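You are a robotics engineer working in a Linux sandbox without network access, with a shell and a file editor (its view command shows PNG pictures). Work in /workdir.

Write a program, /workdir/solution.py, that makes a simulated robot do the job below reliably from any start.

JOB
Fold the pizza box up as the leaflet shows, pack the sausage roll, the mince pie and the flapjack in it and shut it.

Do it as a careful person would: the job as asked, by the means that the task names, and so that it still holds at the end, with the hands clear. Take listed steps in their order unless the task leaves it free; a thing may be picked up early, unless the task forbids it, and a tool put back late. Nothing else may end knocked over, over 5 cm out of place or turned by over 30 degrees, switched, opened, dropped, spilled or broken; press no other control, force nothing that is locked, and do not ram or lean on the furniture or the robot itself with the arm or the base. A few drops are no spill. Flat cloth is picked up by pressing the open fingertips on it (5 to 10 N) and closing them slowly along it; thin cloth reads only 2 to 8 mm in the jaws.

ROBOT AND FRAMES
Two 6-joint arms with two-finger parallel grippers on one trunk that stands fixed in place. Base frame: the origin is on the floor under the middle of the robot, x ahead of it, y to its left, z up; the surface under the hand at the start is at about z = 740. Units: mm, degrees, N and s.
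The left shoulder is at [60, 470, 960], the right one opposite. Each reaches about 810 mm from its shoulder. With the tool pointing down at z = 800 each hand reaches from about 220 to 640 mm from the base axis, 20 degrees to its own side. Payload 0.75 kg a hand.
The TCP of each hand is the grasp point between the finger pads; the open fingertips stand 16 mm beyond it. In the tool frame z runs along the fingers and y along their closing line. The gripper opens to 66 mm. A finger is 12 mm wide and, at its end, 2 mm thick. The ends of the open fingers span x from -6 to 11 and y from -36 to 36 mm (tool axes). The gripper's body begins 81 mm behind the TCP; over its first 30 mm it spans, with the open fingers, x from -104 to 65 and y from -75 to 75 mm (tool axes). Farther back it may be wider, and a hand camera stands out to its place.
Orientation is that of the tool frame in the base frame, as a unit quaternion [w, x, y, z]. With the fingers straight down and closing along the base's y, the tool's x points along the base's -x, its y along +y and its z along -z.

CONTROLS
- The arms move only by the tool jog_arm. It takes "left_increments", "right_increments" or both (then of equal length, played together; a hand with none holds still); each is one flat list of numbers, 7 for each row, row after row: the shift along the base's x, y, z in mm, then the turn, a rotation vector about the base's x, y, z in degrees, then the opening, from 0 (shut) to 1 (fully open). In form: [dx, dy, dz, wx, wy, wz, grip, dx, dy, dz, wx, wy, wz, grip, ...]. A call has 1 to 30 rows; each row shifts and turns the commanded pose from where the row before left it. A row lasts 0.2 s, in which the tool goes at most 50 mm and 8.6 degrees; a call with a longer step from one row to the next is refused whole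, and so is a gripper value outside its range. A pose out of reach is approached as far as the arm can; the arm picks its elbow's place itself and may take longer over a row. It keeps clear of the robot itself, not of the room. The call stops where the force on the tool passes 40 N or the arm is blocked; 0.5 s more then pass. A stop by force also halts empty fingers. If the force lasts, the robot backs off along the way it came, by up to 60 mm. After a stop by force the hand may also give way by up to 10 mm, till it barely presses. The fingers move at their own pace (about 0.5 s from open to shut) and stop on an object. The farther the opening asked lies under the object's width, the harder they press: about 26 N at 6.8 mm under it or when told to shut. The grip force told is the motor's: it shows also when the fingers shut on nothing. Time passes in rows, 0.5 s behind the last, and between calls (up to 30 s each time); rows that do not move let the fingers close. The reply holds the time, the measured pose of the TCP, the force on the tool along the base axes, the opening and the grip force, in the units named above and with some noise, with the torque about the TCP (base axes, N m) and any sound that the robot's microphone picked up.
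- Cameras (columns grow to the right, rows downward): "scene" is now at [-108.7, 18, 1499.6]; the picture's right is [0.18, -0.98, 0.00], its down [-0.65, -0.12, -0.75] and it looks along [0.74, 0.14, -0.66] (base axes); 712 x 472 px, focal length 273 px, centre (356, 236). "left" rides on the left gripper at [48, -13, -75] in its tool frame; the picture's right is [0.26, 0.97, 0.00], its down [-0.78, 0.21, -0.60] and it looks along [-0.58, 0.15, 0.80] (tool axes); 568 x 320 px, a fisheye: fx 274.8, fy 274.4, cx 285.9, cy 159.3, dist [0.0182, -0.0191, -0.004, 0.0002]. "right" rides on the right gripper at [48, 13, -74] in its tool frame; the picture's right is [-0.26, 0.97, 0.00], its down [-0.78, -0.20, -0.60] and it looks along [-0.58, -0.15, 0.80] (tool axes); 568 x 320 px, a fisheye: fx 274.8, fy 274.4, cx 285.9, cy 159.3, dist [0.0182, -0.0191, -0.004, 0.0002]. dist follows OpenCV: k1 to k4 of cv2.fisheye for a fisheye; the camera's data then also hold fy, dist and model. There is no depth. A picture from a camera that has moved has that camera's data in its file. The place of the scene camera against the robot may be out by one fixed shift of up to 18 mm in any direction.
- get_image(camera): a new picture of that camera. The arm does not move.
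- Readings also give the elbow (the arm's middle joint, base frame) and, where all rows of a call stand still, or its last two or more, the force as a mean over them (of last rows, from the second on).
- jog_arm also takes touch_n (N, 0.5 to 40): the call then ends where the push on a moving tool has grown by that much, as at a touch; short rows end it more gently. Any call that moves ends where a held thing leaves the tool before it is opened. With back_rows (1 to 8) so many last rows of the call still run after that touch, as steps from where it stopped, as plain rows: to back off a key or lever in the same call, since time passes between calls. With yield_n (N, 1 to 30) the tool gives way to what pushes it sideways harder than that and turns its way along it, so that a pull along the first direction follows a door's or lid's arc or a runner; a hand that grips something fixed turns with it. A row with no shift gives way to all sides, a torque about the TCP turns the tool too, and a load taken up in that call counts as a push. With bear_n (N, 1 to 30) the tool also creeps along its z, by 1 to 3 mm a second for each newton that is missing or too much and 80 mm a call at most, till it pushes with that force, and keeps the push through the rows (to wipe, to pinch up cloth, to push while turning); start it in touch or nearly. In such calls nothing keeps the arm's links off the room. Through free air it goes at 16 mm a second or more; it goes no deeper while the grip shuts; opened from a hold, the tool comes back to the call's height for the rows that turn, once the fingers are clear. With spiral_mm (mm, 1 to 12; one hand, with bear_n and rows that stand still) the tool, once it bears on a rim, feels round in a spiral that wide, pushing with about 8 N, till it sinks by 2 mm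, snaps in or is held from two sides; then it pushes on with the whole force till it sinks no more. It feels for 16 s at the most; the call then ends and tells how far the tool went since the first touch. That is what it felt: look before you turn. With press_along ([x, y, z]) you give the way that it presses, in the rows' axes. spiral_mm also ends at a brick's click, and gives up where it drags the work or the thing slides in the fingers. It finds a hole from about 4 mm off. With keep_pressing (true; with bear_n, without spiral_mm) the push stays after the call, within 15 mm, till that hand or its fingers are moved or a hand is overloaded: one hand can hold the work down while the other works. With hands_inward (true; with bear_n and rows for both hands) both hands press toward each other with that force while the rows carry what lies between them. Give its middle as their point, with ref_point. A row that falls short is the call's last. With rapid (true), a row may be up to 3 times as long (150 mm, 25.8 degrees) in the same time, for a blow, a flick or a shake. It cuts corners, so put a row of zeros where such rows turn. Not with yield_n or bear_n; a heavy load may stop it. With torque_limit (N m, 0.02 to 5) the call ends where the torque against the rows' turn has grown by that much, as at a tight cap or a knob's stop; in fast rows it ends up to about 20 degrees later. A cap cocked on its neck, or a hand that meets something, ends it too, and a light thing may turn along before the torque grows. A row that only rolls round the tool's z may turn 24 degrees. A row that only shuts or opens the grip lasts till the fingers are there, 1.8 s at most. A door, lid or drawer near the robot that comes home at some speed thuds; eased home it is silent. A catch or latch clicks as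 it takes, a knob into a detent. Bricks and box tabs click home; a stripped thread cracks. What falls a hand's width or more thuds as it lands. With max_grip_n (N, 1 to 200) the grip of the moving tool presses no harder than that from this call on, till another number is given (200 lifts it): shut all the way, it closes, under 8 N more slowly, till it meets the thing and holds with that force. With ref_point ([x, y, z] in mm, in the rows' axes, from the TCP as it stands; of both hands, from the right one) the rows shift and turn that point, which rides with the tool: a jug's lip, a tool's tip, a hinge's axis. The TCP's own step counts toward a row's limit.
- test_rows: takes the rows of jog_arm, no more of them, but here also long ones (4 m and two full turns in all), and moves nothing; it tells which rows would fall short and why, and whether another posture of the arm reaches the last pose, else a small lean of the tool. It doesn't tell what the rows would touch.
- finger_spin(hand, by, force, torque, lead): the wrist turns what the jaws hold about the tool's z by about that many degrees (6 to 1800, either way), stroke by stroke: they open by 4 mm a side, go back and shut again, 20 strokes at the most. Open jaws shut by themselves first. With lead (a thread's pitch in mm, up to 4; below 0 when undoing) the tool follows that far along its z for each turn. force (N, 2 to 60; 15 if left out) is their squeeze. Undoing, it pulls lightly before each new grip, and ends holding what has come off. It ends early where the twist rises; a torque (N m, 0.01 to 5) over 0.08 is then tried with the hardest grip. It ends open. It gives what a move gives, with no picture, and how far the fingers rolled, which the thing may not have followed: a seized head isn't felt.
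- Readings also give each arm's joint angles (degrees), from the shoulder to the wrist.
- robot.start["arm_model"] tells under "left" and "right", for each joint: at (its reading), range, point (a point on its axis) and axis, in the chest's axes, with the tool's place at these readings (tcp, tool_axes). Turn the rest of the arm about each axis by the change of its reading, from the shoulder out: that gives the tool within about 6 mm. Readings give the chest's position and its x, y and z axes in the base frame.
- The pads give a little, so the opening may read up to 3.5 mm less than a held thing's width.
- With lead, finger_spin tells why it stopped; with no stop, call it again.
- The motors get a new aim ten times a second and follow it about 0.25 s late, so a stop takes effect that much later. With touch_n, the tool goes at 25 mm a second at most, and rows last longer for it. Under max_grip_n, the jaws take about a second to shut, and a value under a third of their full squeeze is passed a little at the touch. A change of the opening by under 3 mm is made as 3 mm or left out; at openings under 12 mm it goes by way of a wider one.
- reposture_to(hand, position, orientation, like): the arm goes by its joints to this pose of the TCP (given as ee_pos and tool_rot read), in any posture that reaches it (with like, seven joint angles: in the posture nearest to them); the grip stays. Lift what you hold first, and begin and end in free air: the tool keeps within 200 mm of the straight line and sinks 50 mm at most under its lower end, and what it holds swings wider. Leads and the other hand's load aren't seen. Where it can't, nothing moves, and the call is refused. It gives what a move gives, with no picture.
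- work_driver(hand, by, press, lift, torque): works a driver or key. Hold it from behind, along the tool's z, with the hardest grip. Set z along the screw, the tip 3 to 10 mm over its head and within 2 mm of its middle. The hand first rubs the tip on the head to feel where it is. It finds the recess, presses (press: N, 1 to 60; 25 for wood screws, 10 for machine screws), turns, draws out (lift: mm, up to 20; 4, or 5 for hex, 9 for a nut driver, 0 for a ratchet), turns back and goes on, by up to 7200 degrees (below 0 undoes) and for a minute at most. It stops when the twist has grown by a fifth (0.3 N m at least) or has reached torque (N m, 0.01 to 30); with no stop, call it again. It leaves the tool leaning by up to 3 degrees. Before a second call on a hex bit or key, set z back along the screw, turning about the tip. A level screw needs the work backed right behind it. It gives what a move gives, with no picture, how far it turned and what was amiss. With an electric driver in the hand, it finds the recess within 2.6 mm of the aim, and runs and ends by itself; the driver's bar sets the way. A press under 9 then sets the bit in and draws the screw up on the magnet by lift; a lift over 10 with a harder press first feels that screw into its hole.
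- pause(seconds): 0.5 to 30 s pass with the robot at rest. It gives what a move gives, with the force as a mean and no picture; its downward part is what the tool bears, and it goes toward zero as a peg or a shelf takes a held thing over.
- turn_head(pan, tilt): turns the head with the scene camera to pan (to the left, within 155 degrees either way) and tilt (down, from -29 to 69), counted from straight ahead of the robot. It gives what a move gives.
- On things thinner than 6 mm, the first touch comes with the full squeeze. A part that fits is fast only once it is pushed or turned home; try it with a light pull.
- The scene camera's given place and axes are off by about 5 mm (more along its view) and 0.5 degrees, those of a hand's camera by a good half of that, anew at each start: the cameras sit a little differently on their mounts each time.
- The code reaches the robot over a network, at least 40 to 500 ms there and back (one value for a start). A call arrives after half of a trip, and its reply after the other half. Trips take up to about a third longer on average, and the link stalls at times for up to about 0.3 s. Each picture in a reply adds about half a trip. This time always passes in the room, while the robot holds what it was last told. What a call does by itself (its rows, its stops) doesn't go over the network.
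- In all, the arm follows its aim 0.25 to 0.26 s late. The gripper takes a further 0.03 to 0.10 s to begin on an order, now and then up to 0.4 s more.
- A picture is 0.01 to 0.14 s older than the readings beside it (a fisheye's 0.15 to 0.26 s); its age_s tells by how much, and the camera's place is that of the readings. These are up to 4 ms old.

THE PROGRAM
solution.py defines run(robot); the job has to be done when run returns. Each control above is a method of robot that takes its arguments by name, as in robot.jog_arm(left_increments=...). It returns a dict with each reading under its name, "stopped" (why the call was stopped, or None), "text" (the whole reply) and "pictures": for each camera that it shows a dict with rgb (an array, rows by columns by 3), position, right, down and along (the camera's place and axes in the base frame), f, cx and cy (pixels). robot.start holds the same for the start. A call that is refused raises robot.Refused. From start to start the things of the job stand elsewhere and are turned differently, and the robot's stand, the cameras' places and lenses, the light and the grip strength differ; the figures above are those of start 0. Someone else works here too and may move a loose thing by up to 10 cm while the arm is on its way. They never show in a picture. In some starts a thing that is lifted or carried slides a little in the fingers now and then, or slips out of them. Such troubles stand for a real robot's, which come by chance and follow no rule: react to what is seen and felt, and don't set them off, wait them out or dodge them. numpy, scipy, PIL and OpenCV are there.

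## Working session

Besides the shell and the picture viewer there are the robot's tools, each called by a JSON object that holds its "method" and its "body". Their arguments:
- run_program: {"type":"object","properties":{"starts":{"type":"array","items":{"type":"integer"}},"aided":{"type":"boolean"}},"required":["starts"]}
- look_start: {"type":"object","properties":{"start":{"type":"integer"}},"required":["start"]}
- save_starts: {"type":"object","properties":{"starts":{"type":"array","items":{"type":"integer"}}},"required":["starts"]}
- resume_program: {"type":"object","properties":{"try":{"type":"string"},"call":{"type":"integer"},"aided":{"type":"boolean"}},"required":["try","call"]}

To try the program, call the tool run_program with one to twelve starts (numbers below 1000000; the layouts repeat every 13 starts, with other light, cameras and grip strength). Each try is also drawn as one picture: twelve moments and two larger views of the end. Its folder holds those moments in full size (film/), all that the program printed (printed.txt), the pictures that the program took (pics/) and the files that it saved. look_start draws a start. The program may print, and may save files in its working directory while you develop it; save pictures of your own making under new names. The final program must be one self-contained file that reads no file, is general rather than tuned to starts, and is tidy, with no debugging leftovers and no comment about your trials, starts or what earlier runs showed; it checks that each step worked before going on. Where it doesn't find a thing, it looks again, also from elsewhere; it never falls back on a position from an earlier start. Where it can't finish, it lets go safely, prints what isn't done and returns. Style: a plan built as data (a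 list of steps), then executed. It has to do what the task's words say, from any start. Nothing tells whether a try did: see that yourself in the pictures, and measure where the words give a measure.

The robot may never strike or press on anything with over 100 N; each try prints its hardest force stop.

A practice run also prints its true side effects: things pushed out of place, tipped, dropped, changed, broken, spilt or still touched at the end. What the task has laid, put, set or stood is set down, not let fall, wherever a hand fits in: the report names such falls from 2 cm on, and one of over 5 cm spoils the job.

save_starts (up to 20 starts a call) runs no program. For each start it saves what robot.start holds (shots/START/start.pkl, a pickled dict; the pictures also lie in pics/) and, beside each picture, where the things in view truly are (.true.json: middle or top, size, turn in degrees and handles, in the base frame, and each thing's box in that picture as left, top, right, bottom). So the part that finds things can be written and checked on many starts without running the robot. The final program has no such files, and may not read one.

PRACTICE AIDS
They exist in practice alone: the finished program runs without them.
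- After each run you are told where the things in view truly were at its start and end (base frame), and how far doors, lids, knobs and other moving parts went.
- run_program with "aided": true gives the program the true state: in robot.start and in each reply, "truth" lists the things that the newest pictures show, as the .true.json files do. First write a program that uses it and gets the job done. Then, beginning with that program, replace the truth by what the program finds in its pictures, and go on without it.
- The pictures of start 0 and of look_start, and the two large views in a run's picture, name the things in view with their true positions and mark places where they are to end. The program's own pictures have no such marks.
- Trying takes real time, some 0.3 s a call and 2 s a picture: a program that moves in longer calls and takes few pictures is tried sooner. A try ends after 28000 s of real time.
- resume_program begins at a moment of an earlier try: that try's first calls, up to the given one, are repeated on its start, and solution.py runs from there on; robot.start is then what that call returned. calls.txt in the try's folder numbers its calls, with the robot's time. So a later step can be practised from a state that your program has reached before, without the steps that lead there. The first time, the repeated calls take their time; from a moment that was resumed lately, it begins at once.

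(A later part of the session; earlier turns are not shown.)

```bash
cd /workdir; ls; wc -l src/*; cat src/a_geometry.py src/b_blank.py
```

```text
dev
pics
runs
shots
solution.py
src
start0
  126 src/a_geometry.py
  108 src/b_blank.py
  139 src/c_picture.py
   95 src/d_belief.py
  204 src/e_rig.py
  245 src/f_tray.py
  151 src/g_lid.py
  104 src/h_food.py
   64 src/i_shut.py
   87 src/y_plan.py
 1323 total
"""Fold a pizza box as its leaflet shows, pack three bakes in it and shut it.

The job is a list of steps (PLAN, at the end); each is carried out, looked at and repeated if it did not take.
Card is found by fitting the edges of a hinged model of the blank to the pictures. The same fit tells
how far the arms and cameras are off their readings. Units: mm, degrees, N, s.
"""
import re
from copy import deepcopy
from dataclasses import dataclass
from itertools import product

import cv2
import numpy as np
from scipy.spatial.transform import Rotation

X, Y, Z = np.eye(3)
ZERO = np.zeros(3)
HANDS = ("left", "right")
TABLE = 740.0


# ---------------------------------------------------------------- geometry

def vec(*values):
    return np.array(values, float)


def unit(v):
    return v / (np.linalg.norm(v, axis=-1, keepdims=True) + 1e-12)


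def cs(angle):
    return np.cos(np.radians(angle)), np.sin(np.radians(angle))


def wrap(angle, period=360):
    return (angle + period / 2) % period - period / 2


def rot(axis, angle):
    c, s = cs(angle)
    x, y, z = axis
    return c * np.eye(3) + s * np.array([[0, -z, y], [z, 0, -x], [-y, x, 0]]) + (1 - c) * np.outer(axis, axis)


def from_rotvec(turn):
    return rot(unit(turn), np.linalg.norm(turn))


def rotvec(R):
    return np.degrees(Rotation.from_matrix(R).as_rotvec())


def frame(z, y, toward):
    """Tool axes with the fingers along z, closing along y, and x on the side `toward`."""
    y = y * np.sign(np.cross(y, z) @ toward)
    return np.c_[np.cross(y, z), y, z]


def tool(heading, lean=0, roll=0):
    """Fingers down, camera facing `heading`; `lean` tips the fingers that way and `roll` to the left of it."""
    return rot(Z, heading) @ rot(X, roll) @ rot(Y, -lean) @ np.diag([-1.0, 1, -1])


# ---------------------------------------------------------------- arm kinematics

SHOULDER = {"left": vec(60, 470, 960), "right": vec(60, -470, 960)}
MIRROR = {"left": -1, "right": 1}
LINKS = np.array([(0, 0, 0), (59.55, 0, 300), (0, 0, 200), (0, 0, 100), (0, 0, 104.7), (0, 0, 95.05)])
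MASSES = vec(0, 0.8, 0.4, 0.3, 0.2, 0.6)
LOWEST, HIGHEST = vec(-175, -104, 2, -175, -105, -175), vec(175, 70, 178, 175, 126, 175)
FINGERTIP = 16


def chain(hand, q):
    """TCP, tool axes, and a point and the direction of every joint's axis."""
    twist = MIRROR[hand] * Z
    p, R, points, axes = SHOULDER[hand], np.eye(3), [], []
    for angle, axis, link in zip(q, (twist, Y, Y, twist, Y, twist), LINKS):
        points.append(p)
        axes.append(R @ axis)
        R = R @ rot(axis, angle)
        p = p + R @ link
    return p, R, np.array(points), np.array(axes)


def forward(hand, q):
    return chain(hand, q)[:2]


def inverse(hand, p, R, near=None):
    """Joint angles for a TCP pose (the wrist posture nearest to `near`), or None out of reach."""
    w = p - LINKS[4:, 2].sum() * R[:, 2] - SHOULDER[hand]
    upper, fore, bend = np.hypot(59.55, 300), 300, np.arctan2(59.55, 300)
    if w @ w > (upper + fore) ** 2:
        return None
    base = np.arctan2(w[1], w[0])
    elbow = np.arccos((w @ w - upper ** 2 - fore ** 2) / (2 * upper * fore))
    lift = np.arctan2(np.hypot(*w[:2]), w[2]) - np.arctan2(fore * np.sin(elbow), upper + fore * np.cos(elbow)) - bend
    M = (rot(Z, np.degrees(base)) @ rot(Y, np.degrees(lift + elbow + bend))).T @ R
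    a, b, c = np.arctan2(M[1, 2], M[0, 2]), np.arccos(np.clip(M[2, 2], -1, 1)), np.arctan2(M[2, 1], -M[2, 0])
    s = MIRROR[hand]
    postures = [wrap(np.degrees([s * base, lift, elbow + bend, s * (a + flip), b * np.cos(flip), s * (c + flip)]))
                for flip in (0, np.pi)]
    return postures[0] if near is None else min(postures, key=lambda q: np.abs(q - near).sum())


def gravity(hand, q):
    """Torque of the arm's weight on each joint, N m."""
    _, _, points, axes = chain(hand, q)
    middles = np.vstack([(points[:-1] + points[1:]) / 2, points[5]])
    moments = [np.cross(MASSES[j:] @ (middles[j:] - points[j]), -9.81e-3 * Z) for j in range(6)]
    return (axes * moments).sum(1)


def read_pose(reply, hand):
    w, x, y, z = reply[hand + "_tool_rot"]
    return vec(*reply[hand + "_ee_pos"]), Rotation.from_quat([x, y, z, w]).as_matrix()


def read_joints(reply, hand):
    joints = np.delete(vec(*reply[hand + "_joint angles"]), 2)
    exact = inverse(hand, *read_pose(reply, hand), joints)
    return joints if exact is None or np.abs(exact - joints).max() > 1 else exact


# ---------------------------------------------------------------- the blank
# Box frame: origin on the table under the middle of the base, y toward the front wall, x toward the far side.

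CARD = 3.0


class Panel:
    """A flat piece of the blank. The first edge of `outline` is its crease; `cut` lists the edges that are cut."""

    def __init__(self, parent, outline, cut, mirrored=False):
        self.parent, self.cut = parent, cut
        self.outline = np.array(outline, float) * (-1 if mirrored else 1, 1)
        self.along = np.roll(self.outline, -1, 0) - self.outline
        normals = unit(np.c_[self.along[:, 1], -self.along[:, 0]])
        self.normals = normals * np.sign(normals[0] @ (self.outline[0] - self.outline.mean(0)))
        self.pivot = vec(*self.outline[0], CARD / 2)
        self.axis = np.cross(Z, vec(*self.normals[0], 0))

    def covers(self, points, margin=0.0):
        return (((points[:, None, :2] - self.outline) * self.normals).sum(2) < margin).all(1)


def trapezium(y0, half0, y1, half1):
    return [(-half0, y0), (half0, y0), (half1, y1), (-half1, y1)]


def make_panels():
    panels = {
        "base": Panel(None, trapezium(-86.6, 81.4, 86.6, 81.4), ()),
        "front": Panel("base", trapezium(86.6, 81.6, 131.7, 81.6), (1, 3)),
        "top": Panel("front", trapezium(131.7, 79, 138.3, 79), ()),
        "inner": Panel("top", trapezium(138.3, 78.7, 181.6, 75.6), (1, 3)),
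        "back": Panel("base", trapezium(-86.6, 81.6, -131.7, 81.6), (1, 3)),
        "lid": Panel("back", trapezium(-131.7, 77, -294, 77), ()),
        "flap": Panel("lid", trapezium(-294, 72.8, -332.3, 60.5), (1, 2, 3)),
    }
    for side, mirrored in (("near", True), ("far", False)):
        def add(name, parent, outline, cut):
            panels[f"{side} {name}"] = Panel(parent, outline, cut, mirrored)
        add("side", "base", [(81.4, -83.2), (81.4, 83.2), (126.4, 83.2), (126.4, -83.2)], (2,))
        add("front ear", f"{side} side",
            [(84.4, 83.2), (124.3, 83.2), (124.3, 122.2), (114, 142.1), (84.4, 142.1)], (1, 2, 3, 4))
        add("back ear", f"{side} side",
            [(84.4, -83.2), (124.7, -83.2), (124.7, -115.4), (114.6, -135.9), (84.4, -135.9)], (1, 2, 3, 4))
        add("wing", "lid", [(77, -289.3), (77, -138), (83, -139.5), (92.1, -145.5), (104, -158.9), (114.2, -178.4),
                            (114.2, -274.2)], (2, 3, 4, 5, 6))
    return panels


PANELS = make_panels()
CREASES = [name for name in PANELS if name != "base"]
INNER_END = [((-24, 181.6), (24, 181.6))] + [((s * a, y), (s * b, y)) for s in (-1, 1)
                                             for a, b, y in ((29, 60, 184.6), (65, 75.6, 181.6))]


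def lineage(name):
    """The creases that carry a panel."""
    return [] if name == "base" else [name] + lineage(PANELS[name].parent)


def fold_up(angles):
    """Rotation and shift that take each panel from the flat blank to its place in the box frame."""
    places = {"base": (np.eye(3), ZERO)}
    for name in CREASES:
        panel = PANELS[name]
        R, t = places[panel.parent]
        turn = rot(panel.axis, angles[name])
        places[name] = R @ turn, t + R @ (panel.pivot - turn @ panel.pivot)
    return places


def edge_samples(spacing=5.0):
    """Points along the cuts and creases of the flat blank, on either face: panel, place, outward normal, face, crease."""
    edges = [("inner", vec(*a), vec(*b) - a, vec(0, 1), False) for a, b in INNER_END]
    for name in CREASES:
        panel = PANELS[name]
        edges += [(name, panel.outline[i], panel.along[i], panel.normals[i], i == 0) for i in (0, *panel.cut)]
    rows = []
    for name, start, along, normal, crease in edges:
        count = max(2, int(np.linalg.norm(along) / spacing))
        rows += [(CREASES.index(name), vec(*start + along * k, CARD * (face > 0)), vec(*normal, 0), face, crease)
                 for k in np.arange(1, count) / count for face in (1, -1)]
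    return [np.array(column) for column in zip(*rows)]


SAMPLES = edge_samples()
NAMES = np.array(CREASES)
CARRIES = np.array([[crease in lineage(name) for crease in CREASES] for name in CREASES])


def visible_edges(angles, eye):
    """The edge points of the folded blank that are seen from `eye`: panel, place and direction (box frame)."""
    places = fold_up(angles)
    panel, flat, outward, face, crease = SAMPLES
    R, t = (np.array([places[name][k] for name in CREASES])[panel] for k in (0, 1))
    bend = np.array([angles[name] for name in CREASES])[panel]
    mitre = crease * face * CARD / 2 * np.tan(np.radians(np.clip(bend, 0, 110) / 2))
    points = np.einsum("nij,nj->ni", R, flat - mitre[:, None] * outward) + t
    outward, normal = np.einsum("nij,nj->ni", R, outward), R[:, :, 2] * face[:, None]
    parent = np.array([places[PANELS[name].parent][0][:, 2] for name in CREASES])[panel] * face[:, None]
    ray = unit(eye - points)
    faces_eye = [(ray * n).sum(1) > 0.1 for n in (normal, np.where(crease[:, None], parent, outward))]
    seen = (faces_eye[0] | faces_eye[1]) & (~crease | (bend > 25))
    for name, (turn, shift) in places.items():
        start, way = (points - shift) @ turn, ray @ turn
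        depth = (CARD / 2 - start[:, 2]) / (way[:, 2] + 1e-9)
        seen &= (depth < 0.5) | ~PANELS[name].covers(start + depth[:, None] * way, 1.0) | (NAMES[panel] == name)
    return panel[seen], points[seen], np.cross(outward, normal)[seen]
```

```bash
cd /workdir; cat src/c_picture.py src/d_belief.py
```

```text
# ---------------------------------------------------------------- pictures

CONTRAST = np.float32([[0.3, 0.5, 0.2], [0, 1.2, -1.2], [1.2, -1.2, 0]])
EDGE_WEIGHT = 0.12


class Picture:
    """A camera picture with its lens. `position` and `axes` (right, down, along) are set by the belief.

    `clear` marks where edges count: with `card_only`, away from everything dark or grey, such as the arms.
    """

    def __init__(self, camera, data, reply, card_only=True):
        self.camera, self.data = camera, data
        self.joints = read_joints(reply, camera) if camera in HANDS else np.zeros(0)
        p, R = read_pose(reply, camera) if camera in HANDS else (ZERO, np.eye(3))
        self.position, self.axes = vec(*data["position"]), np.c_[data["right"], data["down"], data["along"]]
        self.mount = R.T @ (self.position - p), R.T @ self.axes
        self.rgb = cv2.GaussianBlur(np.asarray(data["rgb"], np.float32), (0, 0), 0.8)
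        self.colour = np.log(self.rgb + 12) @ CONTRAST.T
        red, _, blue = self.rgb.transpose(2, 0, 1)
        warm = ((red - blue > 0.2 * red + 6) & (red > 50)) | (red > 200)
        other = cv2.morphologyEx(np.uint8(~warm & card_only), cv2.MORPH_OPEN, np.ones((5, 5), np.uint8))
        self.clear = 1 - cv2.dilate(other, np.ones((7, 7), np.uint8)).astype(np.float32)

    def project(self, points):
        x, y, z = np.moveaxis((points - self.position) @ self.axes, -1, 0)
        d = self.data
        if "dist" in d:
            radius = np.hypot(x, y) + 1e-9
            angle = np.arctan2(radius, z)
            scale = angle * np.polyval([*d["dist"][::-1], 1], np.minimum(angle, 1.3) ** 2) / radius
        else:
            scale = 1 / np.maximum(z, 1)
        return np.stack([d["cx"] + d["f"] * x * scale, d["cy"] + d.get("fy", d["f"]) * y * scale], -1)

    @staticmethod
    def sample(image, pixels):
        pixels = pixels.astype(np.float32)
        return cv2.remap(image, pixels[..., 0], pixels[..., 1], cv2.INTER_LINEAR)

    def project_edges(self, points, along):
        """Pixels and normals of edge points, and how far a shift of each point moves it along its normal."""
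        pixels = self.project(points)
        normals = unit(self.project(points + 0.1 * along) - pixels)[:, ::-1] * (1, -1)
        slope = [((self.project(points + 0.01 * e) - pixels) * normals).sum(1) * 100 for e in (X, Y, Z)]
        return pixels, normals, np.stack(slope, 1)

    def edges(self, pixels, normals, reach, keep=6):
        """Offsets and strengths (0 to 1) of the steps in colour along each normal."""
        steps = np.arange(-reach - 2, reach + 2.1, 0.5)
        line = pixels[:, None] + steps[:, None] * normals[:, None]
        across = 1.5 * normals[:, None, ::-1] * (1, -1)
        colour = sum(self.sample(self.colour, line + k * across) for k in (-1, 0, 1)) / 3
        contrast = np.linalg.norm(colour[:, :-4] - colour[:, 4:], axis=2)
        left, middle, right = contrast[:, :-2], contrast[:, 1:-1], contrast[:, 2:]
        peak = (middle > left) & (middle >= right) & (self.sample(self.clear, line)[:, 3:-3] > 0.99)
        strength = np.clip((peak * middle - 0.03) / 0.1, 0, 1)
        offsets = steps[3:-3] + 0.25 * np.clip((left - right) / (left - 2 * middle + right - 1e-9), -1, 1)
        best = np.argsort(-strength * np.exp(-(offsets / reach) ** 2), 1)[:, :keep]
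        return np.take_along_axis(offsets, best, 1), np.take_along_axis(strength, best, 1)

    def search(self, outline, spots, turns, blur):
        """How well edges run along `outline(turn)` at each spot: the best score there, and its turn."""
        gx, gy = (cv2.Sobel(self.colour, cv2.CV_32F, dx, 1 - dx) / 4 for dx in (1, 0))
        power = (gx ** 2 + gy ** 2).sum(2)
        field = np.dstack([(gx ** 2 - gy ** 2).sum(2), 2 * (gx * gy).sum(2)])
        field = cv2.GaussianBlur(field * (self.clear / (power + 0.08 ** 2))[..., None], (0, 0), blur)
        scores = []
        for turn in turns:
            points, along = outline(turn)
            nx, ny = self.project_edges(spots.mean(0) + points, along)[1].T
            seen = self.sample(field, self.project(spots[:, None] + points))
            scores.append((seen * np.c_[nx ** 2 - ny ** 2, 2 * nx * ny]).sum(2).mean(1))
        return np.max(scores, 0), np.array(turns)[np.argmax(scores, 0)]


def best_places(spots, scores, turns, count, apart):
    """The highest peaks of a search, as (x, y, turn)."""
    places = []
    for _ in range(count):
        best = scores.argmax()
        places.append(vec(*spots[best, :2], turns[best]))
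        scores = np.where(np.linalg.norm(spots - spots[best], axis=1) < apart, -np.inf, scores)
    return places


def match_edges(A, offsets, strength, start, spread, tries):
    """Find z (unit normal prior) that moves the samples by A z onto edges, searching `spread` around `start`.

    Returns z, the information gained on it and how well each sample then lies on an edge.
    """
    basis = np.linalg.svd(A, full_matrices=False)[2][:16].T
    B, first = A @ basis, basis.T @ start
    z = first + spread * np.random.default_rng(0).normal(size=(tries, len(first))) * (np.arange(tries) > 0)[:, None]
    doubt = spread * np.linalg.norm(A, axis=1)
    for share in np.geomspace(0.4, 0.01, 12):
        width = np.hypot(share * doubt, 0.9)
        miss = offsets - ((z - first) @ B.T)[..., None]
        pull = strength * np.exp(-0.5 * np.minimum((miss / width[:, None]) ** 2, 50))
        total = pull.sum(2)
        hits = total / (total + 0.15)
        trust = EDGE_WEIGHT * hits / (0.3 + 0.15 * width) ** 2
        step = (pull * miss).sum(2) / (total + 1e-9)
        H = (B.T * trust[:, None]) @ B + np.eye(len(first))
        z = z + np.linalg.solve(H, ((trust * step) @ B - z)[..., None])[..., 0]
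    best = np.argmax(4 * EDGE_WEIGHT * hits.sum(1) - (z ** 2).sum(1) / 2)
    return start + basis @ (z[best] - first), (A.T * trust[best]) @ A, hits[best]


@dataclass
class Fit:
    state: np.ndarray
    covariance: np.ndarray
    share: float = 0.0
    count: int = 0
    score: float = -np.inf


def fit_edges(pictures, predict, mean, covariance):
    """Slide a model onto the edges of the pictures, from coarse to fine.

    `predict(picture, state)` gives the pixels and normals of the model's edges, and how the state moves them.
    """
    L, z = np.linalg.cholesky(covariance), np.zeros(len(mean))
    for spread, tries in ((1, 24), (0.25, 8), (0.05, 1), (0, 1)):
        parts = []
        for picture in pictures:
            pixels, normals, J = predict(picture, mean + L @ z)
            use = picture.sample(picture.clear, pixels[:, None])[:, 0] > 0.99
            if use.any():
                A = J[use] @ L
                reach = min(60, 3 + 2.5 * spread * np.linalg.norm(A, axis=1).max())
                parts.append((A, *picture.edges(pixels[use], normals[use], reach)))
        if not parts:
            return Fit(mean, covariance)
        z, information, hits = match_edges(*map(np.concatenate, zip(*parts)), z, spread, tries)
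    covariance = L @ np.linalg.inv(information + np.eye(len(z))) @ L.T
    return Fit(mean + L @ z, covariance, hits.mean(), len(hits), (hits - 0.3).sum() / 2 - z @ z / 2)
# ---------------------------------------------------------------- what is known

ARM_ERRORS = [3, 3, 3.5, 0.2, 0.2, 0.2, 0.9, 0.8, 0.8, 2.3, 2.3, 2.3]
DOUBTS = {"box": [100, 100, 90], **{name: [0.5] for name in CREASES},
          "scene": [10, 10, 12, 0.5, 0.5, 0.5], "left": ARM_ERRORS, "right": ARM_ERRORS}
OWNER = np.array([name for name, doubts in DOUBTS.items() for _ in doubts])
SLOT = {name: np.flatnonzero(OWNER == name) for name in DOUBTS}
BENDS = np.flatnonzero(np.isin(OWNER, CREASES))


class Belief:
    """Mean and covariance of the box's place (x, y, turn), its creases, each camera's mount and each joint's zero."""

    def __init__(self):
        self.state = np.zeros(len(OWNER))
        self.covariance = np.diag(np.concatenate(list(DOUBTS.values())) ** 2)

    def __getitem__(self, name):
        values = self.state[SLOT[name]]
        return values[0] if name in CREASES else values

    def doubt(self, name):
        return np.sqrt(self.covariance.diagonal()[SLOT[name]].max())

    def expect(self, name, value, doubt):
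        slot = SLOT[name]
        self.state[slot] = value
        self.covariance[slot] = self.covariance[:, slot] = 0
        self.covariance[slot, slot] = np.square(doubt)

    def loosen(self, name, doubt):
        self.covariance[SLOT[name], SLOT[name]] += np.square(doubt)

    def box_frame(self, state=None):
        x, y, turn = (self.state if state is None else state)[SLOT["box"]]
        return vec(x, y, TABLE), rot(Z, turn)

    def aim(self, picture, state=None):
        """Put a picture's camera where it truly was; returns its mount's axes and its joints' points and axes."""
        error = (self.state if state is None else state)[SLOT[picture.camera]]
        p, R, points, axes = ZERO, np.eye(3), np.zeros((0, 3)), np.zeros((0, 3))
        if picture.camera in HANDS:
            p, R, points, axes = chain(picture.camera, picture.joints + error[6:])
        picture.position = p + R @ (picture.mount[0] + error[:3])
        picture.axes = R @ from_rotvec(error[3:6]) @ picture.mount[1]
        return R, points, axes

    def predict(self, picture, state):
        """Where the model's edges lie in a picture: pixels, normals, and how the state moves them along these."""
        mount, joint_points, joint_axes = self.aim(picture, state)
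        origin, R = self.box_frame(state)
        angles = dict(zip(CREASES, state[BENDS]))
        panels, points, along = visible_edges(angles, R.T @ (picture.position - origin))
        points, along = origin + points @ R.T, along @ R.T
        pixels, normals, slope = picture.project_edges(points, along)

        def turning(pivots, axes):
            return np.radians(np.cross(points, slope) @ axes.T - slope @ np.cross(axes, pivots).T)

        places = fold_up(angles)
        pivots = np.array([places[name][0] @ PANELS[name].pivot + places[name][1] for name in CREASES])
        axes = np.array([places[name][0] @ PANELS[name].axis for name in CREASES])
        J = np.zeros((len(points), len(state)))
        J[:, SLOT["box"]] = np.c_[slope[:, :2], turning(origin, Z[None])]
        J[:, BENDS] = turning(origin + pivots @ R.T, axes @ R.T) * CARRIES[panels]
        J[:, SLOT[picture.camera]] = -np.c_[slope @ mount, turning(picture.position, mount.T),
                                            turning(joint_points, joint_axes)]
        return pixels, normals, J

    def update(self, pictures, guesses):
        """Try each combination of guesses (name: values and their doubt) and take the best fit, if it is a good one."""
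        fits = []
        for values in product(*(values for values, _ in guesses.values())):
            trial = deepcopy(self)
            for name, value in zip(guesses, values):
                trial.expect(name, value, guesses[name][1])
            fits.append(fit_edges(pictures, self.predict, trial.state, trial.covariance))
        best = max(fits, key=lambda fit: fit.score)
        good = best.count > 100 and best.share > 0.6
        if good:
            self.state, self.covariance = best.state, best.covariance
        return good

    def search(self, picture):
        """The likeliest places on the table for the box as it is now folded."""
        spots = np.mgrid[260:600:7, -330:200:7, TABLE:TABLE + 1].reshape(3, -1).T

        def outline(turn):
            R = rot(Z, turn)
            _, points, along = visible_edges(dict(zip(CREASES, self.state[BENDS])),
                                             R.T @ (picture.position - spots.mean(0)))
            pick = np.linspace(0, len(points) - 1, 90).astype(int)
            return points[pick] @ R.T, along[pick] @ R.T

        return best_places(spots, *picture.search(outline, spots, range(-180, 180, 4), 2.0), 4, 15)
```

```bash
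cd /workdir; cat src/e_rig.py src/f_tray.py
```

```text
# ---------------------------------------------------------------- moving and looking

OPEN = 66
SAG = vec(0, 0.17, 0.16, 0, 0, 0)
FRICTION, LOAD_FRICTION = vec(0.17, 0, 0, 0.17, 0.2, 0.15), vec(0, 0.12, 0.12, 0, 0, 0)
GIVE = vec(0.7, 0.19, 0.2, 0.7, 0.6, 0.7)


class Trouble(Exception):
    """A move or a look went wrong."""


@dataclass
class To:
    """A waypoint: the middle between the fingertips, the tool's axes, the opening and the push on what is touched.

    What is left out stays as it was. The way there takes at least `rows` rows.
    """
    tip: np.ndarray = None
    R: np.ndarray = None
    width: float = None
    push: np.ndarray = None
    rows: int = 1


def wait(rows=2):
    return To(rows=rows)


class Arm:
    """Turns true fingertip poses into commands, allowing for the joints' zero errors, sag, friction and give."""

    def __init__(self, hand, belief, reply):
        self.hand, self.belief = hand, belief
        self.width = reply[hand + "_width"]
        self.restart(reply)

    def restart(self, reply):
        self.commanded, self.joints, self.way = read_pose(reply, self.hand), read_joints(reply, self.hand), np.zeros(6)
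        self.tip, self.R = self.measured(reply)
        self.push = ZERO

    def measured(self, reply):
        p, R = forward(self.hand, read_joints(reply, self.hand) + self.belief[self.hand][6:])
        return p + FINGERTIP * R[:, 2], R

    def solve(self, tip, R):
        """The joint readings at which the fingertips truly are at this pose, or None."""
        q = inverse(self.hand, tip - FINGERTIP * R[:, 2], R)
        q = None if q is None else q - self.belief[self.hand][6:]
        return q if q is not None and (LOWEST < q).all() and (q < HIGHEST).all() else None

    def command(self, tip, R, push):
        q = self.solve(tip, R)
        if q is None:
            raise Trouble(f"out of the {self.hand} arm's reach")
        turning = np.abs(q - self.joints) > 0.08
        self.way = np.where(turning, np.sign(q - self.joints), self.way)
        self.joints = np.where(turning, q, self.joints)
        self.tip, self.R, self.push = tip, R, push
        _, _, points, axes = chain(self.hand, q)
        weight = gravity(self.hand, q)
        lag = SAG * weight - self.way * (FRICTION + LOAD_FRICTION * np.abs(weight))
        return q - lag + GIVE * (np.cross(axes, tip - points) @ push) / 1000

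    def rows(self, path, origin, axes, step):
        """Split waypoints, given in the frame (origin, axes), into rows of (tip, R, push, width) in the base frame."""
        rows = [(self.tip, self.R, self.push, self.width)]
        for to in path if isinstance(path, list) else [path]:
            tip, R, push, width = rows[-1]
            shift = ZERO if to.tip is None else origin + axes @ to.tip - tip
            turn = ZERO if to.R is None else rotvec(axes @ to.R @ R.T)
            more = ZERO if to.push is None else axes @ to.push - push
            wider = 0 if to.width is None else to.width - width
            length = np.linalg.norm(shift) + 3 * np.linalg.norm(more)
            count = int(np.ceil(max(to.rows, length / step, np.linalg.norm(turn) / 6)))
            rows += [(tip + k * shift, from_rotvec(k * turn) @ R, push + k * more, width + k * wider)
                     for k in np.arange(1, count + 1) / count]
        return rows[1:]

    def increment(self, tip, R, push, width):
        p, R = forward(self.hand, self.command(tip, R, push))
        shift, turn = p - self.commanded[0], rotvec(R @ self.commanded[1].T)
        shift, turn = unit(shift) * min(np.linalg.norm(shift), 49), unit(turn) * min(np.linalg.norm(turn), 8.5)
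        self.commanded, self.width = (self.commanded[0] + shift, from_rotvec(turn) @ self.commanded[1]), width
        return [float(value) for value in (*shift, *turn, np.clip(width / OPEN, 0, 1))]


class Rig:
    """The robot, moved in the box's frame, and the belief that its pictures keep up to date."""

    def __init__(self, robot):
        self.robot, self.reply, self.belief = robot, robot.start, Belief()
        self.arms = {hand: Arm(hand, self.belief, self.reply) for hand in HANDS}
        self.clicks, self.packed = 0, {}

    def call(self, control, **arguments):
        try:
            reply = getattr(self.robot, control)(**arguments)
        except self.robot.Refused as refusal:
            raise Trouble(str(refusal)) from refusal
        if "left_ee_pos" in reply:
            self.reply = reply
        self.clicks += str(reply.get("heard")).count("click")
        return reply

    def width(self, hand):
        return self.reply[hand + "_width"]

    def pose(self, hand):
        origin, axes = self.belief.box_frame()
        tip, R = self.arms[hand].measured(self.reply)
        return axes.T @ (tip - origin), axes.T @ R

    def local(self, tip, R):
        """A pose of the base frame in the box's frame."""
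        origin, axes = self.belief.box_frame()
        return axes.T @ (tip - origin), axes.T @ R

    def reaches(self, hand, to):
        origin, axes = self.belief.box_frame()
        return self.arms[hand].solve(origin + axes @ to.tip, axes @ to.R) is not None

    def move(self, step=30, grip=None, **paths):
        """Play the hands' waypoints together. `grip` limits the squeeze from this move on."""
        rows = {hand: self.arms[hand].rows(path, *self.belief.box_frame(), step) for hand, path in paths.items()}
        count, done = max(map(len, rows.values())), 0
        options = {} if grip is None else {"max_grip_n": grip}
        while done < count:
            batch = range(done, min(count, done + 30))
            increments = {f"{hand}_increments": [value for i in batch
                                                 for value in self.arms[hand].increment(*own[min(i, len(own) - 1)])]
                          for hand, own in rows.items()}
            reply = self.call("jog_arm", **increments, **options)
            stop, done = reply["stopped"] or "", batch.stop
            if "left the tool" in stop:
                done = batch.start + int(re.search(r"row (\d+)", stop)[1]) - 1
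                for hand in rows:
                    self.arms[hand].commanded = read_pose(reply, hand)
            elif stop or "out of reach" in reply["text"]:
                raise Trouble(stop or "a pose is out of reach")

    def travel(self, hand, to):
        """Go through free air by the joints."""
        arm, (origin, axes) = self.arms[hand], self.belief.box_frame()
        q = arm.command(origin + axes @ to.tip, axes @ to.R, ZERO)
        arm.commanded = p, R = forward(hand, q)
        x, y, z, w = Rotation.from_matrix(R).as_quat().tolist()
        reply = self.call("reposture_to", hand=hand, position=p.tolist(), orientation=[w, x, y, z],
                          like=np.insert(q, 2, 0).tolist())
        if reply["stopped"]:
            raise Trouble(reply["stopped"])
        if to.width not in (None, arm.width):
            self.move(**{hand: To(width=to.width, rows=2)})

    def land(self, hand, tip, R, width, force):
        """Come down on a spot from above and press on it."""
        self.travel(hand, To(tip + 80 * Z, R, width))
        self.move(**{hand: [To(tip + 30 * Z), To(tip + 8 * Z, rows=2), To(tip, rows=2), To(push=-force * Z, rows=2)]})

    def lift(self, hand, height=100):
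        """Stop pressing and draw the fingers up and back."""
        tip, R = self.local(self.arms[hand].tip, self.arms[hand].R)
        self.move(**{hand: [To(push=ZERO, rows=2), To(tip + height * Z - 30 * R[:, 2])]})

    def hold(self, seconds):
        """Let time pass: a crease that is held bent keeps more of its bend."""
        while seconds > 0:
            self.call("pause", seconds=min(seconds, 30))
            seconds -= 30

    def picture(self, camera, card_only=True):
        picture = Picture(camera, self.call("get_image", camera=camera)["pictures"][camera], self.reply, card_only)
        self.belief.aim(picture)
        return picture

    def pictures(self, views):
        """Take the hands to those of their views that they reach, and pictures from there and from the head."""
        hands = [hand for hand, to in views.items() if self.reaches(hand, to)]
        for hand in hands:
            self.travel(hand, views[hand])
        self.hold(0.6)
        return [self.picture(camera) for camera in (*hands, "scene")]

    def look(self, views, changed=None, shift=6):
        """Measure the box anew. `changed` gives the range of angles for each crease that may have been bent."""
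        belief = self.belief
        belief.loosen("box", vec(shift, shift, shift / 3))
        for name in CREASES:
            belief.loosen(name, 3 if abs(belief[name]) > 3 else shift / 10)
        guesses = {name: (np.linspace(low, high, 1 + int((high - low + 15) / 20)), 8)
                   for name, (low, high) in (changed or {}).items()}
        for _ in range(3):
            pictures = self.pictures(views)
            if belief.update(pictures, guesses):
                return
            self.locate(pictures[-1], guesses)
        raise Trouble("the box is not seen")

    def locate(self, scene, guesses):
        """Find the box anywhere on the table."""
        self.belief.aim(scene)
        places = [self.belief["box"], *self.belief.search(scene)]
        return self.belief.update([scene], {"box": (places, vec(12, 12, 4)), **guesses})
# ---------------------------------------------------------------- finding and placing the blank

SIDES = {"near": -1, "far": 1}
TRAY_SPOT = vec(397, -57, 0)
OVER_TRAY = {"left": To(vec(0, 190, 160), tool(-90, 10), OPEN), "right": To(vec(0, -160, 160), tool(90, 10), OPEN)}


def swing(out, angle):
    """Direction and inner normal of a panel that lay flat toward `out` and is raised by `angle`."""
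    c, s = cs(angle)
    return out * c + Z * s, Z * c - out * s


def finger(spot, R, toward, width=OPEN, push=ZERO, rows=1):
    """The waypoint that puts the finger on the side `toward` at `spot`."""
    return To(spot - np.sign(R[:, 1] @ toward) * width / 2 * R[:, 1], R, width, push, rows)


def corner(R):
    """How far the lower corner of a leaning fingertip lies under its middle."""
    return 6 * abs(R[2, 0]) * Z


def park(rig, hand):
    rig.travel(hand, To(*rig.local(vec(250, -440 * MIRROR[hand], 950), tool(0)), OPEN))


def find_blank(rig):
    for hand in HANDS:
        park(rig, hand)
    rig.call("turn_head", pan=0, tilt=54)
    rig.hold(0.6)
    if rig.locate(rig.picture("scene"), {}):
        turn = rig.belief["box"][2]
        for heading, tip in ((10, vec(-70, -80, 190)), (70, vec(-20, -190, 150))):
            rig.look({"right": To(tip, tool(heading - turn / 2, 5), OPEN)}, shift=0)


def offset(rig, spot):
    """How far the box is from a spot: shift in its own frame, and turn."""
    x, y, turn = spot - rig.belief["box"]
    return rig.belief.box_frame()[1].T @ vec(x, y, 0), wrap(turn)


def is_at(rig, spot):
    shift, turn = offset(rig, spot)
    return np.linalg.norm(shift) < 9 and abs(turn) < 3


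def slid(rig, spot, tip, R, count=10):
    """Waypoints for a hand at (tip, R) that take the box along to a spot."""
    shift, turn = offset(rig, spot)
    return [To(k * shift + rot(Z, k * turn) @ tip, rot(Z, k * turn) @ R) for k in np.arange(1, count + 1) / count]


def drag_blank(rig, spot):
    shift, turn = offset(rig, spot)
    tip, R = vec(0, -50, CARD + 2), tool(60 + turn / 2, 20)
    rig.land("right", tip, R, 56, 14)
    rig.move(right=[To(push=5 * unit(shift) - 14 * Z, rows=2), *slid(rig, spot, tip, R), wait()], step=15)
    rig.lift("right")
    rig.belief.expect("box", spot, vec(12, 12, 5))
    rig.look(OVER_TRAY)


def calibrate(rig):
    """Look at the flat blank from many postures, which tells each joint's zero and each camera's mount."""
    for across, along, height, heading, lean, roll in ((-60, 170, 180, 0, 0, 0), (-110, 260, 120, 30, 15, 0),
                                                       (-40, 220, 130, 0, 10, 25), (-60, 160, 70, 10, 5, -10),
                                                       (-50, 200, 110, 90, 15, -10), (50, 270, 110, 90, 25, 15)):
        rig.look({hand: To(vec(across, -30 - s * along, height), tool(s * heading, lean, s * roll), OPEN)
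                  for hand, s in MIRROR.items()}, shift=0)
    rig.look(OVER_TRAY)


# ---------------------------------------------------------------- leaflet 2 to 5: sides, front ears, front wall

def press_base(rig, hand, x, y):
    rig.land(hand, vec(x, y, 6), tool(-80, 40) if hand == "left" else tool(80, 35), 20, 20)


def prise_side(rig):
    """Squeeze the near side's edge toward a finger on the base until its crease buckles, and roll it up."""
    level = tool(90, 10)
    middle = vec(-98.4, -45, 2.5) + corner(level)

    def inner_share():
        force, torque = vec(*rig.reply["right_force"]), vec(*rig.reply["right_ft_torque"])
        axes = rig.belief.box_frame()[1]
        torque = torque - np.cross(FINGERTIP / 1000 * axes @ level[:, 2], force)
        return -torque @ axes[:, 1] / (OPEN / 2000 * max(force[2], 10))

    roll = -4.5
    rig.land("right", middle, rot(Y, roll) @ level, OPEN, 22)
    while inner_share() < 0.6 and roll < 1:
        roll += 0.7
        rig.move(right=To(R=rot(Y, roll) @ level))
    R = rot(Y, roll) @ level
    rig.move(right=[To(middle + 3 * X, width=40, push=-24 * Z), wait(4)], grip=16)
    pivot, half = middle + OPEN / 2 * X, rig.width("right") / 2
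    rig.move(right=[To(pivot - half * rot(Y, a) @ X, rot(Y, a) @ R) for a in range(5, 36, 5)])
    rig.move(right=[To(width=OPEN, push=-8 * Z, rows=2), To(push=ZERO, rows=2), To(middle + vec(-10, 0, 60), R)],
             grip=200)
    rig.look(OVER_TRAY, {"near side": (0, 20)}, shift=12)


def tip_over(rig, name, hinge, out, pin, angle):
    """Pin a flat panel down beside its crease and tip the rest of the box up by the near side."""
    grip, R, axis = vec(-82, -45, 20), tool(90, 15 + 15 * out[1]), np.cross(out, Z)
    hinge = hinge + CARD / 2 * Z
    rig.travel("right", To(grip + 70 * Z, R, 44))
    rig.move(right=To(grip, rows=3))
    rig.land("left", pin, tool(-70, 30), 4, 22)
    rig.move(right=[To(width=0), wait(3)])

    def tipped(a, pull):
        turn = rot(axis, -a)
        return To(hinge + turn @ (grip - hinge), turn @ R, push=pull * turn @ Z)

    rig.move(right=[tipped(a, min(3, a / 5)) for a in range(5, angle + 1, 5)]
             + [tipped(a, 0) for a in range(angle - 5, -1, -5)] + [To(width=44), wait(), To(grip + 80 * Z)])
    rig.lift("left")
    rig.look(OVER_TRAY, {name: (0, 20)})


def tip_far_side(rig):
    tip_over(rig, "far side", 81.4 * X, X, vec(81, 55, 5), 50)


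def tip_front(rig):
    tip_over(rig, "front", 86.6 * Y, Y, vec(0, 84, 5), 40)


def fold_side(rig, side):
    """Slip a finger under a side's raised edge, bend it far past upright and hold it there."""
    s, name = SIDES[side], side + " side"
    out, R = s * X, tool(90, 20 + 5 * s, 18 * s)
    hinge, start = vec(81.4 * s, -45, 0), max(rig.belief[name] - 10, 17)

    def flat(radius, height):
        return finger(hinge + radius * out + height * Z + corner(R), R, out, rows=2)

    def arc(angle, force=0.0, radius=None):
        along, inward = swing(out, angle)
        radius = radius or np.interp(angle, (17, 45), (38, 30))
        return finger(hinge + 1.5 * Z + radius * along - 2 * inward, R, out, push=force * inward)

    def play(angles, forces, left=(), right=()):
        rig.move(right=[*map(arc, angles, forces), *right],
                 left=[*(To(push=0.8 * f * cs(a)[1] * out - 20 * Z) for a, f in zip(angles, forces)), *left])

    press_base(rig, "left", -20 * s, 55)
    rig.travel("right", To(flat(54, 70).tip, R, OPEN))
    rig.move(right=[flat(54, 20), flat(54, 4), flat(54, 3), flat(45, 3), flat(38, 5)])
    up, down = np.linspace(start, 150, 20), np.arange(140, 50, -10)
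    play(up, np.interp(up, (10, 45), (0, 8)))
    rig.hold(60)
    play(down, np.interp(down, (87, 150), (0, 7)), right=[arc(55, radius=40), arc(75, radius=110)])
    rig.lift("left")
    for ear in ("front", "back"):
        rig.belief.expect(f"{side} {ear} ear", -8, 8)
    rig.look(OVER_TRAY, {name: (30, 90)})


def fold_ear(rig, side, end):
    """Sweep an ear inward, far past square, with one finger and hold it there."""
    s, e = SIDES[side], 1 if end == "front" else -1
    hand, other = HANDS[::e]
    R, inward, out = tool(-90 * e, 28.5 + 3.5 * s, -12 * s * e), -s * X, e * Y
    hinge, radius = vec(82.5 * s, 83.2 * e, 0), 40 + 2 * e

    def at(across, along, height=10, push=ZERO, rows=1):
        return finger(hinge + across * inward + along * out + height * Z, R, -inward, 40, push, rows)

    def arc(angle, force=0):
        c, sn = cs(angle)
        behind = 2 + 5 * abs(sn)
        return at(radius * sn - behind * c, radius * c + behind * sn, push=force * (c * inward - sn * out))

    if end == "front":
        press_base(rig, other, 0, -45)
    else:
        rig.land(other, vec(-35 * s, 25, 5), tool(-90, 12), 44, 22)
    rig.travel(hand, at(-28, radius + 10, 75))
    rig.move(**{hand: [wait(), at(-28, radius, rows=3), *(arc(a, 2) for a in range(-10, 111, 10)), arc(130, 3)]},
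             step=20)
    rig.hold(30)
    path = [*map(arc, range(110, 69, -10)), at(35, 45), at(35, 55, 62)]
    if end == "front":
        path += [at(-25, -25, 62), at(-25, -25, 30), at(-8, -25, 30), at(2, -25, 30, 1.5 * inward), wait(),
                 at(-15, -25, 30), at(-15, -25, 70)]
    rig.move(**{hand: path}, step=20)
    rig.lift(other, 80)
    rig.look(OVER_TRAY, {f"{side} {end} ear": (10, 90)})


def raise_front(rig):
    """Slip a finger under the front wall's raised end and bend it upright."""
    R, hinge = tool(0, 10, -18), vec(0, 86.6, 1.5)

    def arc(angle, radius=80, force=0.0):
        along, inward = swing(Y, angle)
        return finger(hinge + radius * along - 2 * inward, R, Y, push=force * inward)

    press_base(rig, "right", 0, -30)
    rig.travel("left", To(arc(0, 110).tip + 70 * Z, R, OPEN))
    rig.move(left=[arc(4, 110), wait(), arc(6, 84), *(arc(a, force=min(3, a / 15)) for a in range(10, 96, 5))])
    rig.move(left=[*map(arc, (80, 65, 50, 40)), arc(40, 110), arc(60, 135)])
    rig.lift("right")
    rig.look(OVER_TRAY, {"front": (10, 50)})


def lock_front(rig):
    """Roll the wall top and the inner wall over the ears and squeeze until the tabs click into their slots."""
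    front, rolled = rig.belief["front"], rig.belief["top"] + rig.belief["inner"]

    def behind(front, rolled, roll, width, force=0.0, back=0):
        crease = vec(0, 86.6, 1.5) + 45.1 * swing(Y, front)[0] + 6.6 * swing(Y, front + 0.6 * rolled)[0]
        along, inward = swing(Y, front + rolled)
        spot = crease + (28 * along - 2.5 * inward if front + rolled >= 96 else 43 * along + vec(0, 5, -15))
        return finger(spot - back * inward, tool(0, 10, roll), -Y, width, force * inward)

    press_base(rig, "right", 0, -30)
    first = behind(front, rolled, -25, 50, back=20)
    rig.travel("left", To(first.tip + 50 * Z, first.R, 50))
    rig.move(left=[first, *(behind(a, rolled, -25, 50, 2.5) for a in np.linspace(front, 90, 9))])
    rig.move(left=[behind(90, a, -25, 50 - a / 22, min(7, 3 + a / 8)) for a in np.arange(rolled, 95, 9)]
             + [behind(90, 100, -20, 44, 7), behind(90, 110, -12, 42, 7), behind(90, 120, -5, 38, 7)])
    rig.move(left=[To(behind(90, 130, 0, 36).tip, tool(0, 10), 36, -8 * Z), To(vec(0, 76, 18), width=30, rows=3),
                   To(vec(0, 78, 14), width=26, push=-5 * Z, rows=3)])
    rig.clicks = 0
    rig.move(left=[To(vec(0, 80, 12), width=0, push=ZERO, rows=4), wait(12)])
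    for roll in (8, 0, -8, -15, 0, 10, 0):
        if rig.clicks < 2:
            rig.move(left=To(R=tool(0, 10, roll), rows=4))
    rig.move(left=[To(R=tool(0, 10)), To(width=44), wait(), To(vec(0, 85, 110))])
    rig.lift("right")
    locked = {"front": 89, "top": 81, "inner": 98, **{f"{side} {part}": 90 for side in SIDES
                                                      for part in ("side", "front ear")}}
    if rig.clicks >= 2:
        for name, angle in locked.items():
            rig.belief.expect(name, angle, 1)
        rig.look(OVER_TRAY)
    else:
        rig.look(OVER_TRAY, {"front": (45, 55), "top": (30, 50), "inner": (10, 30)})
```

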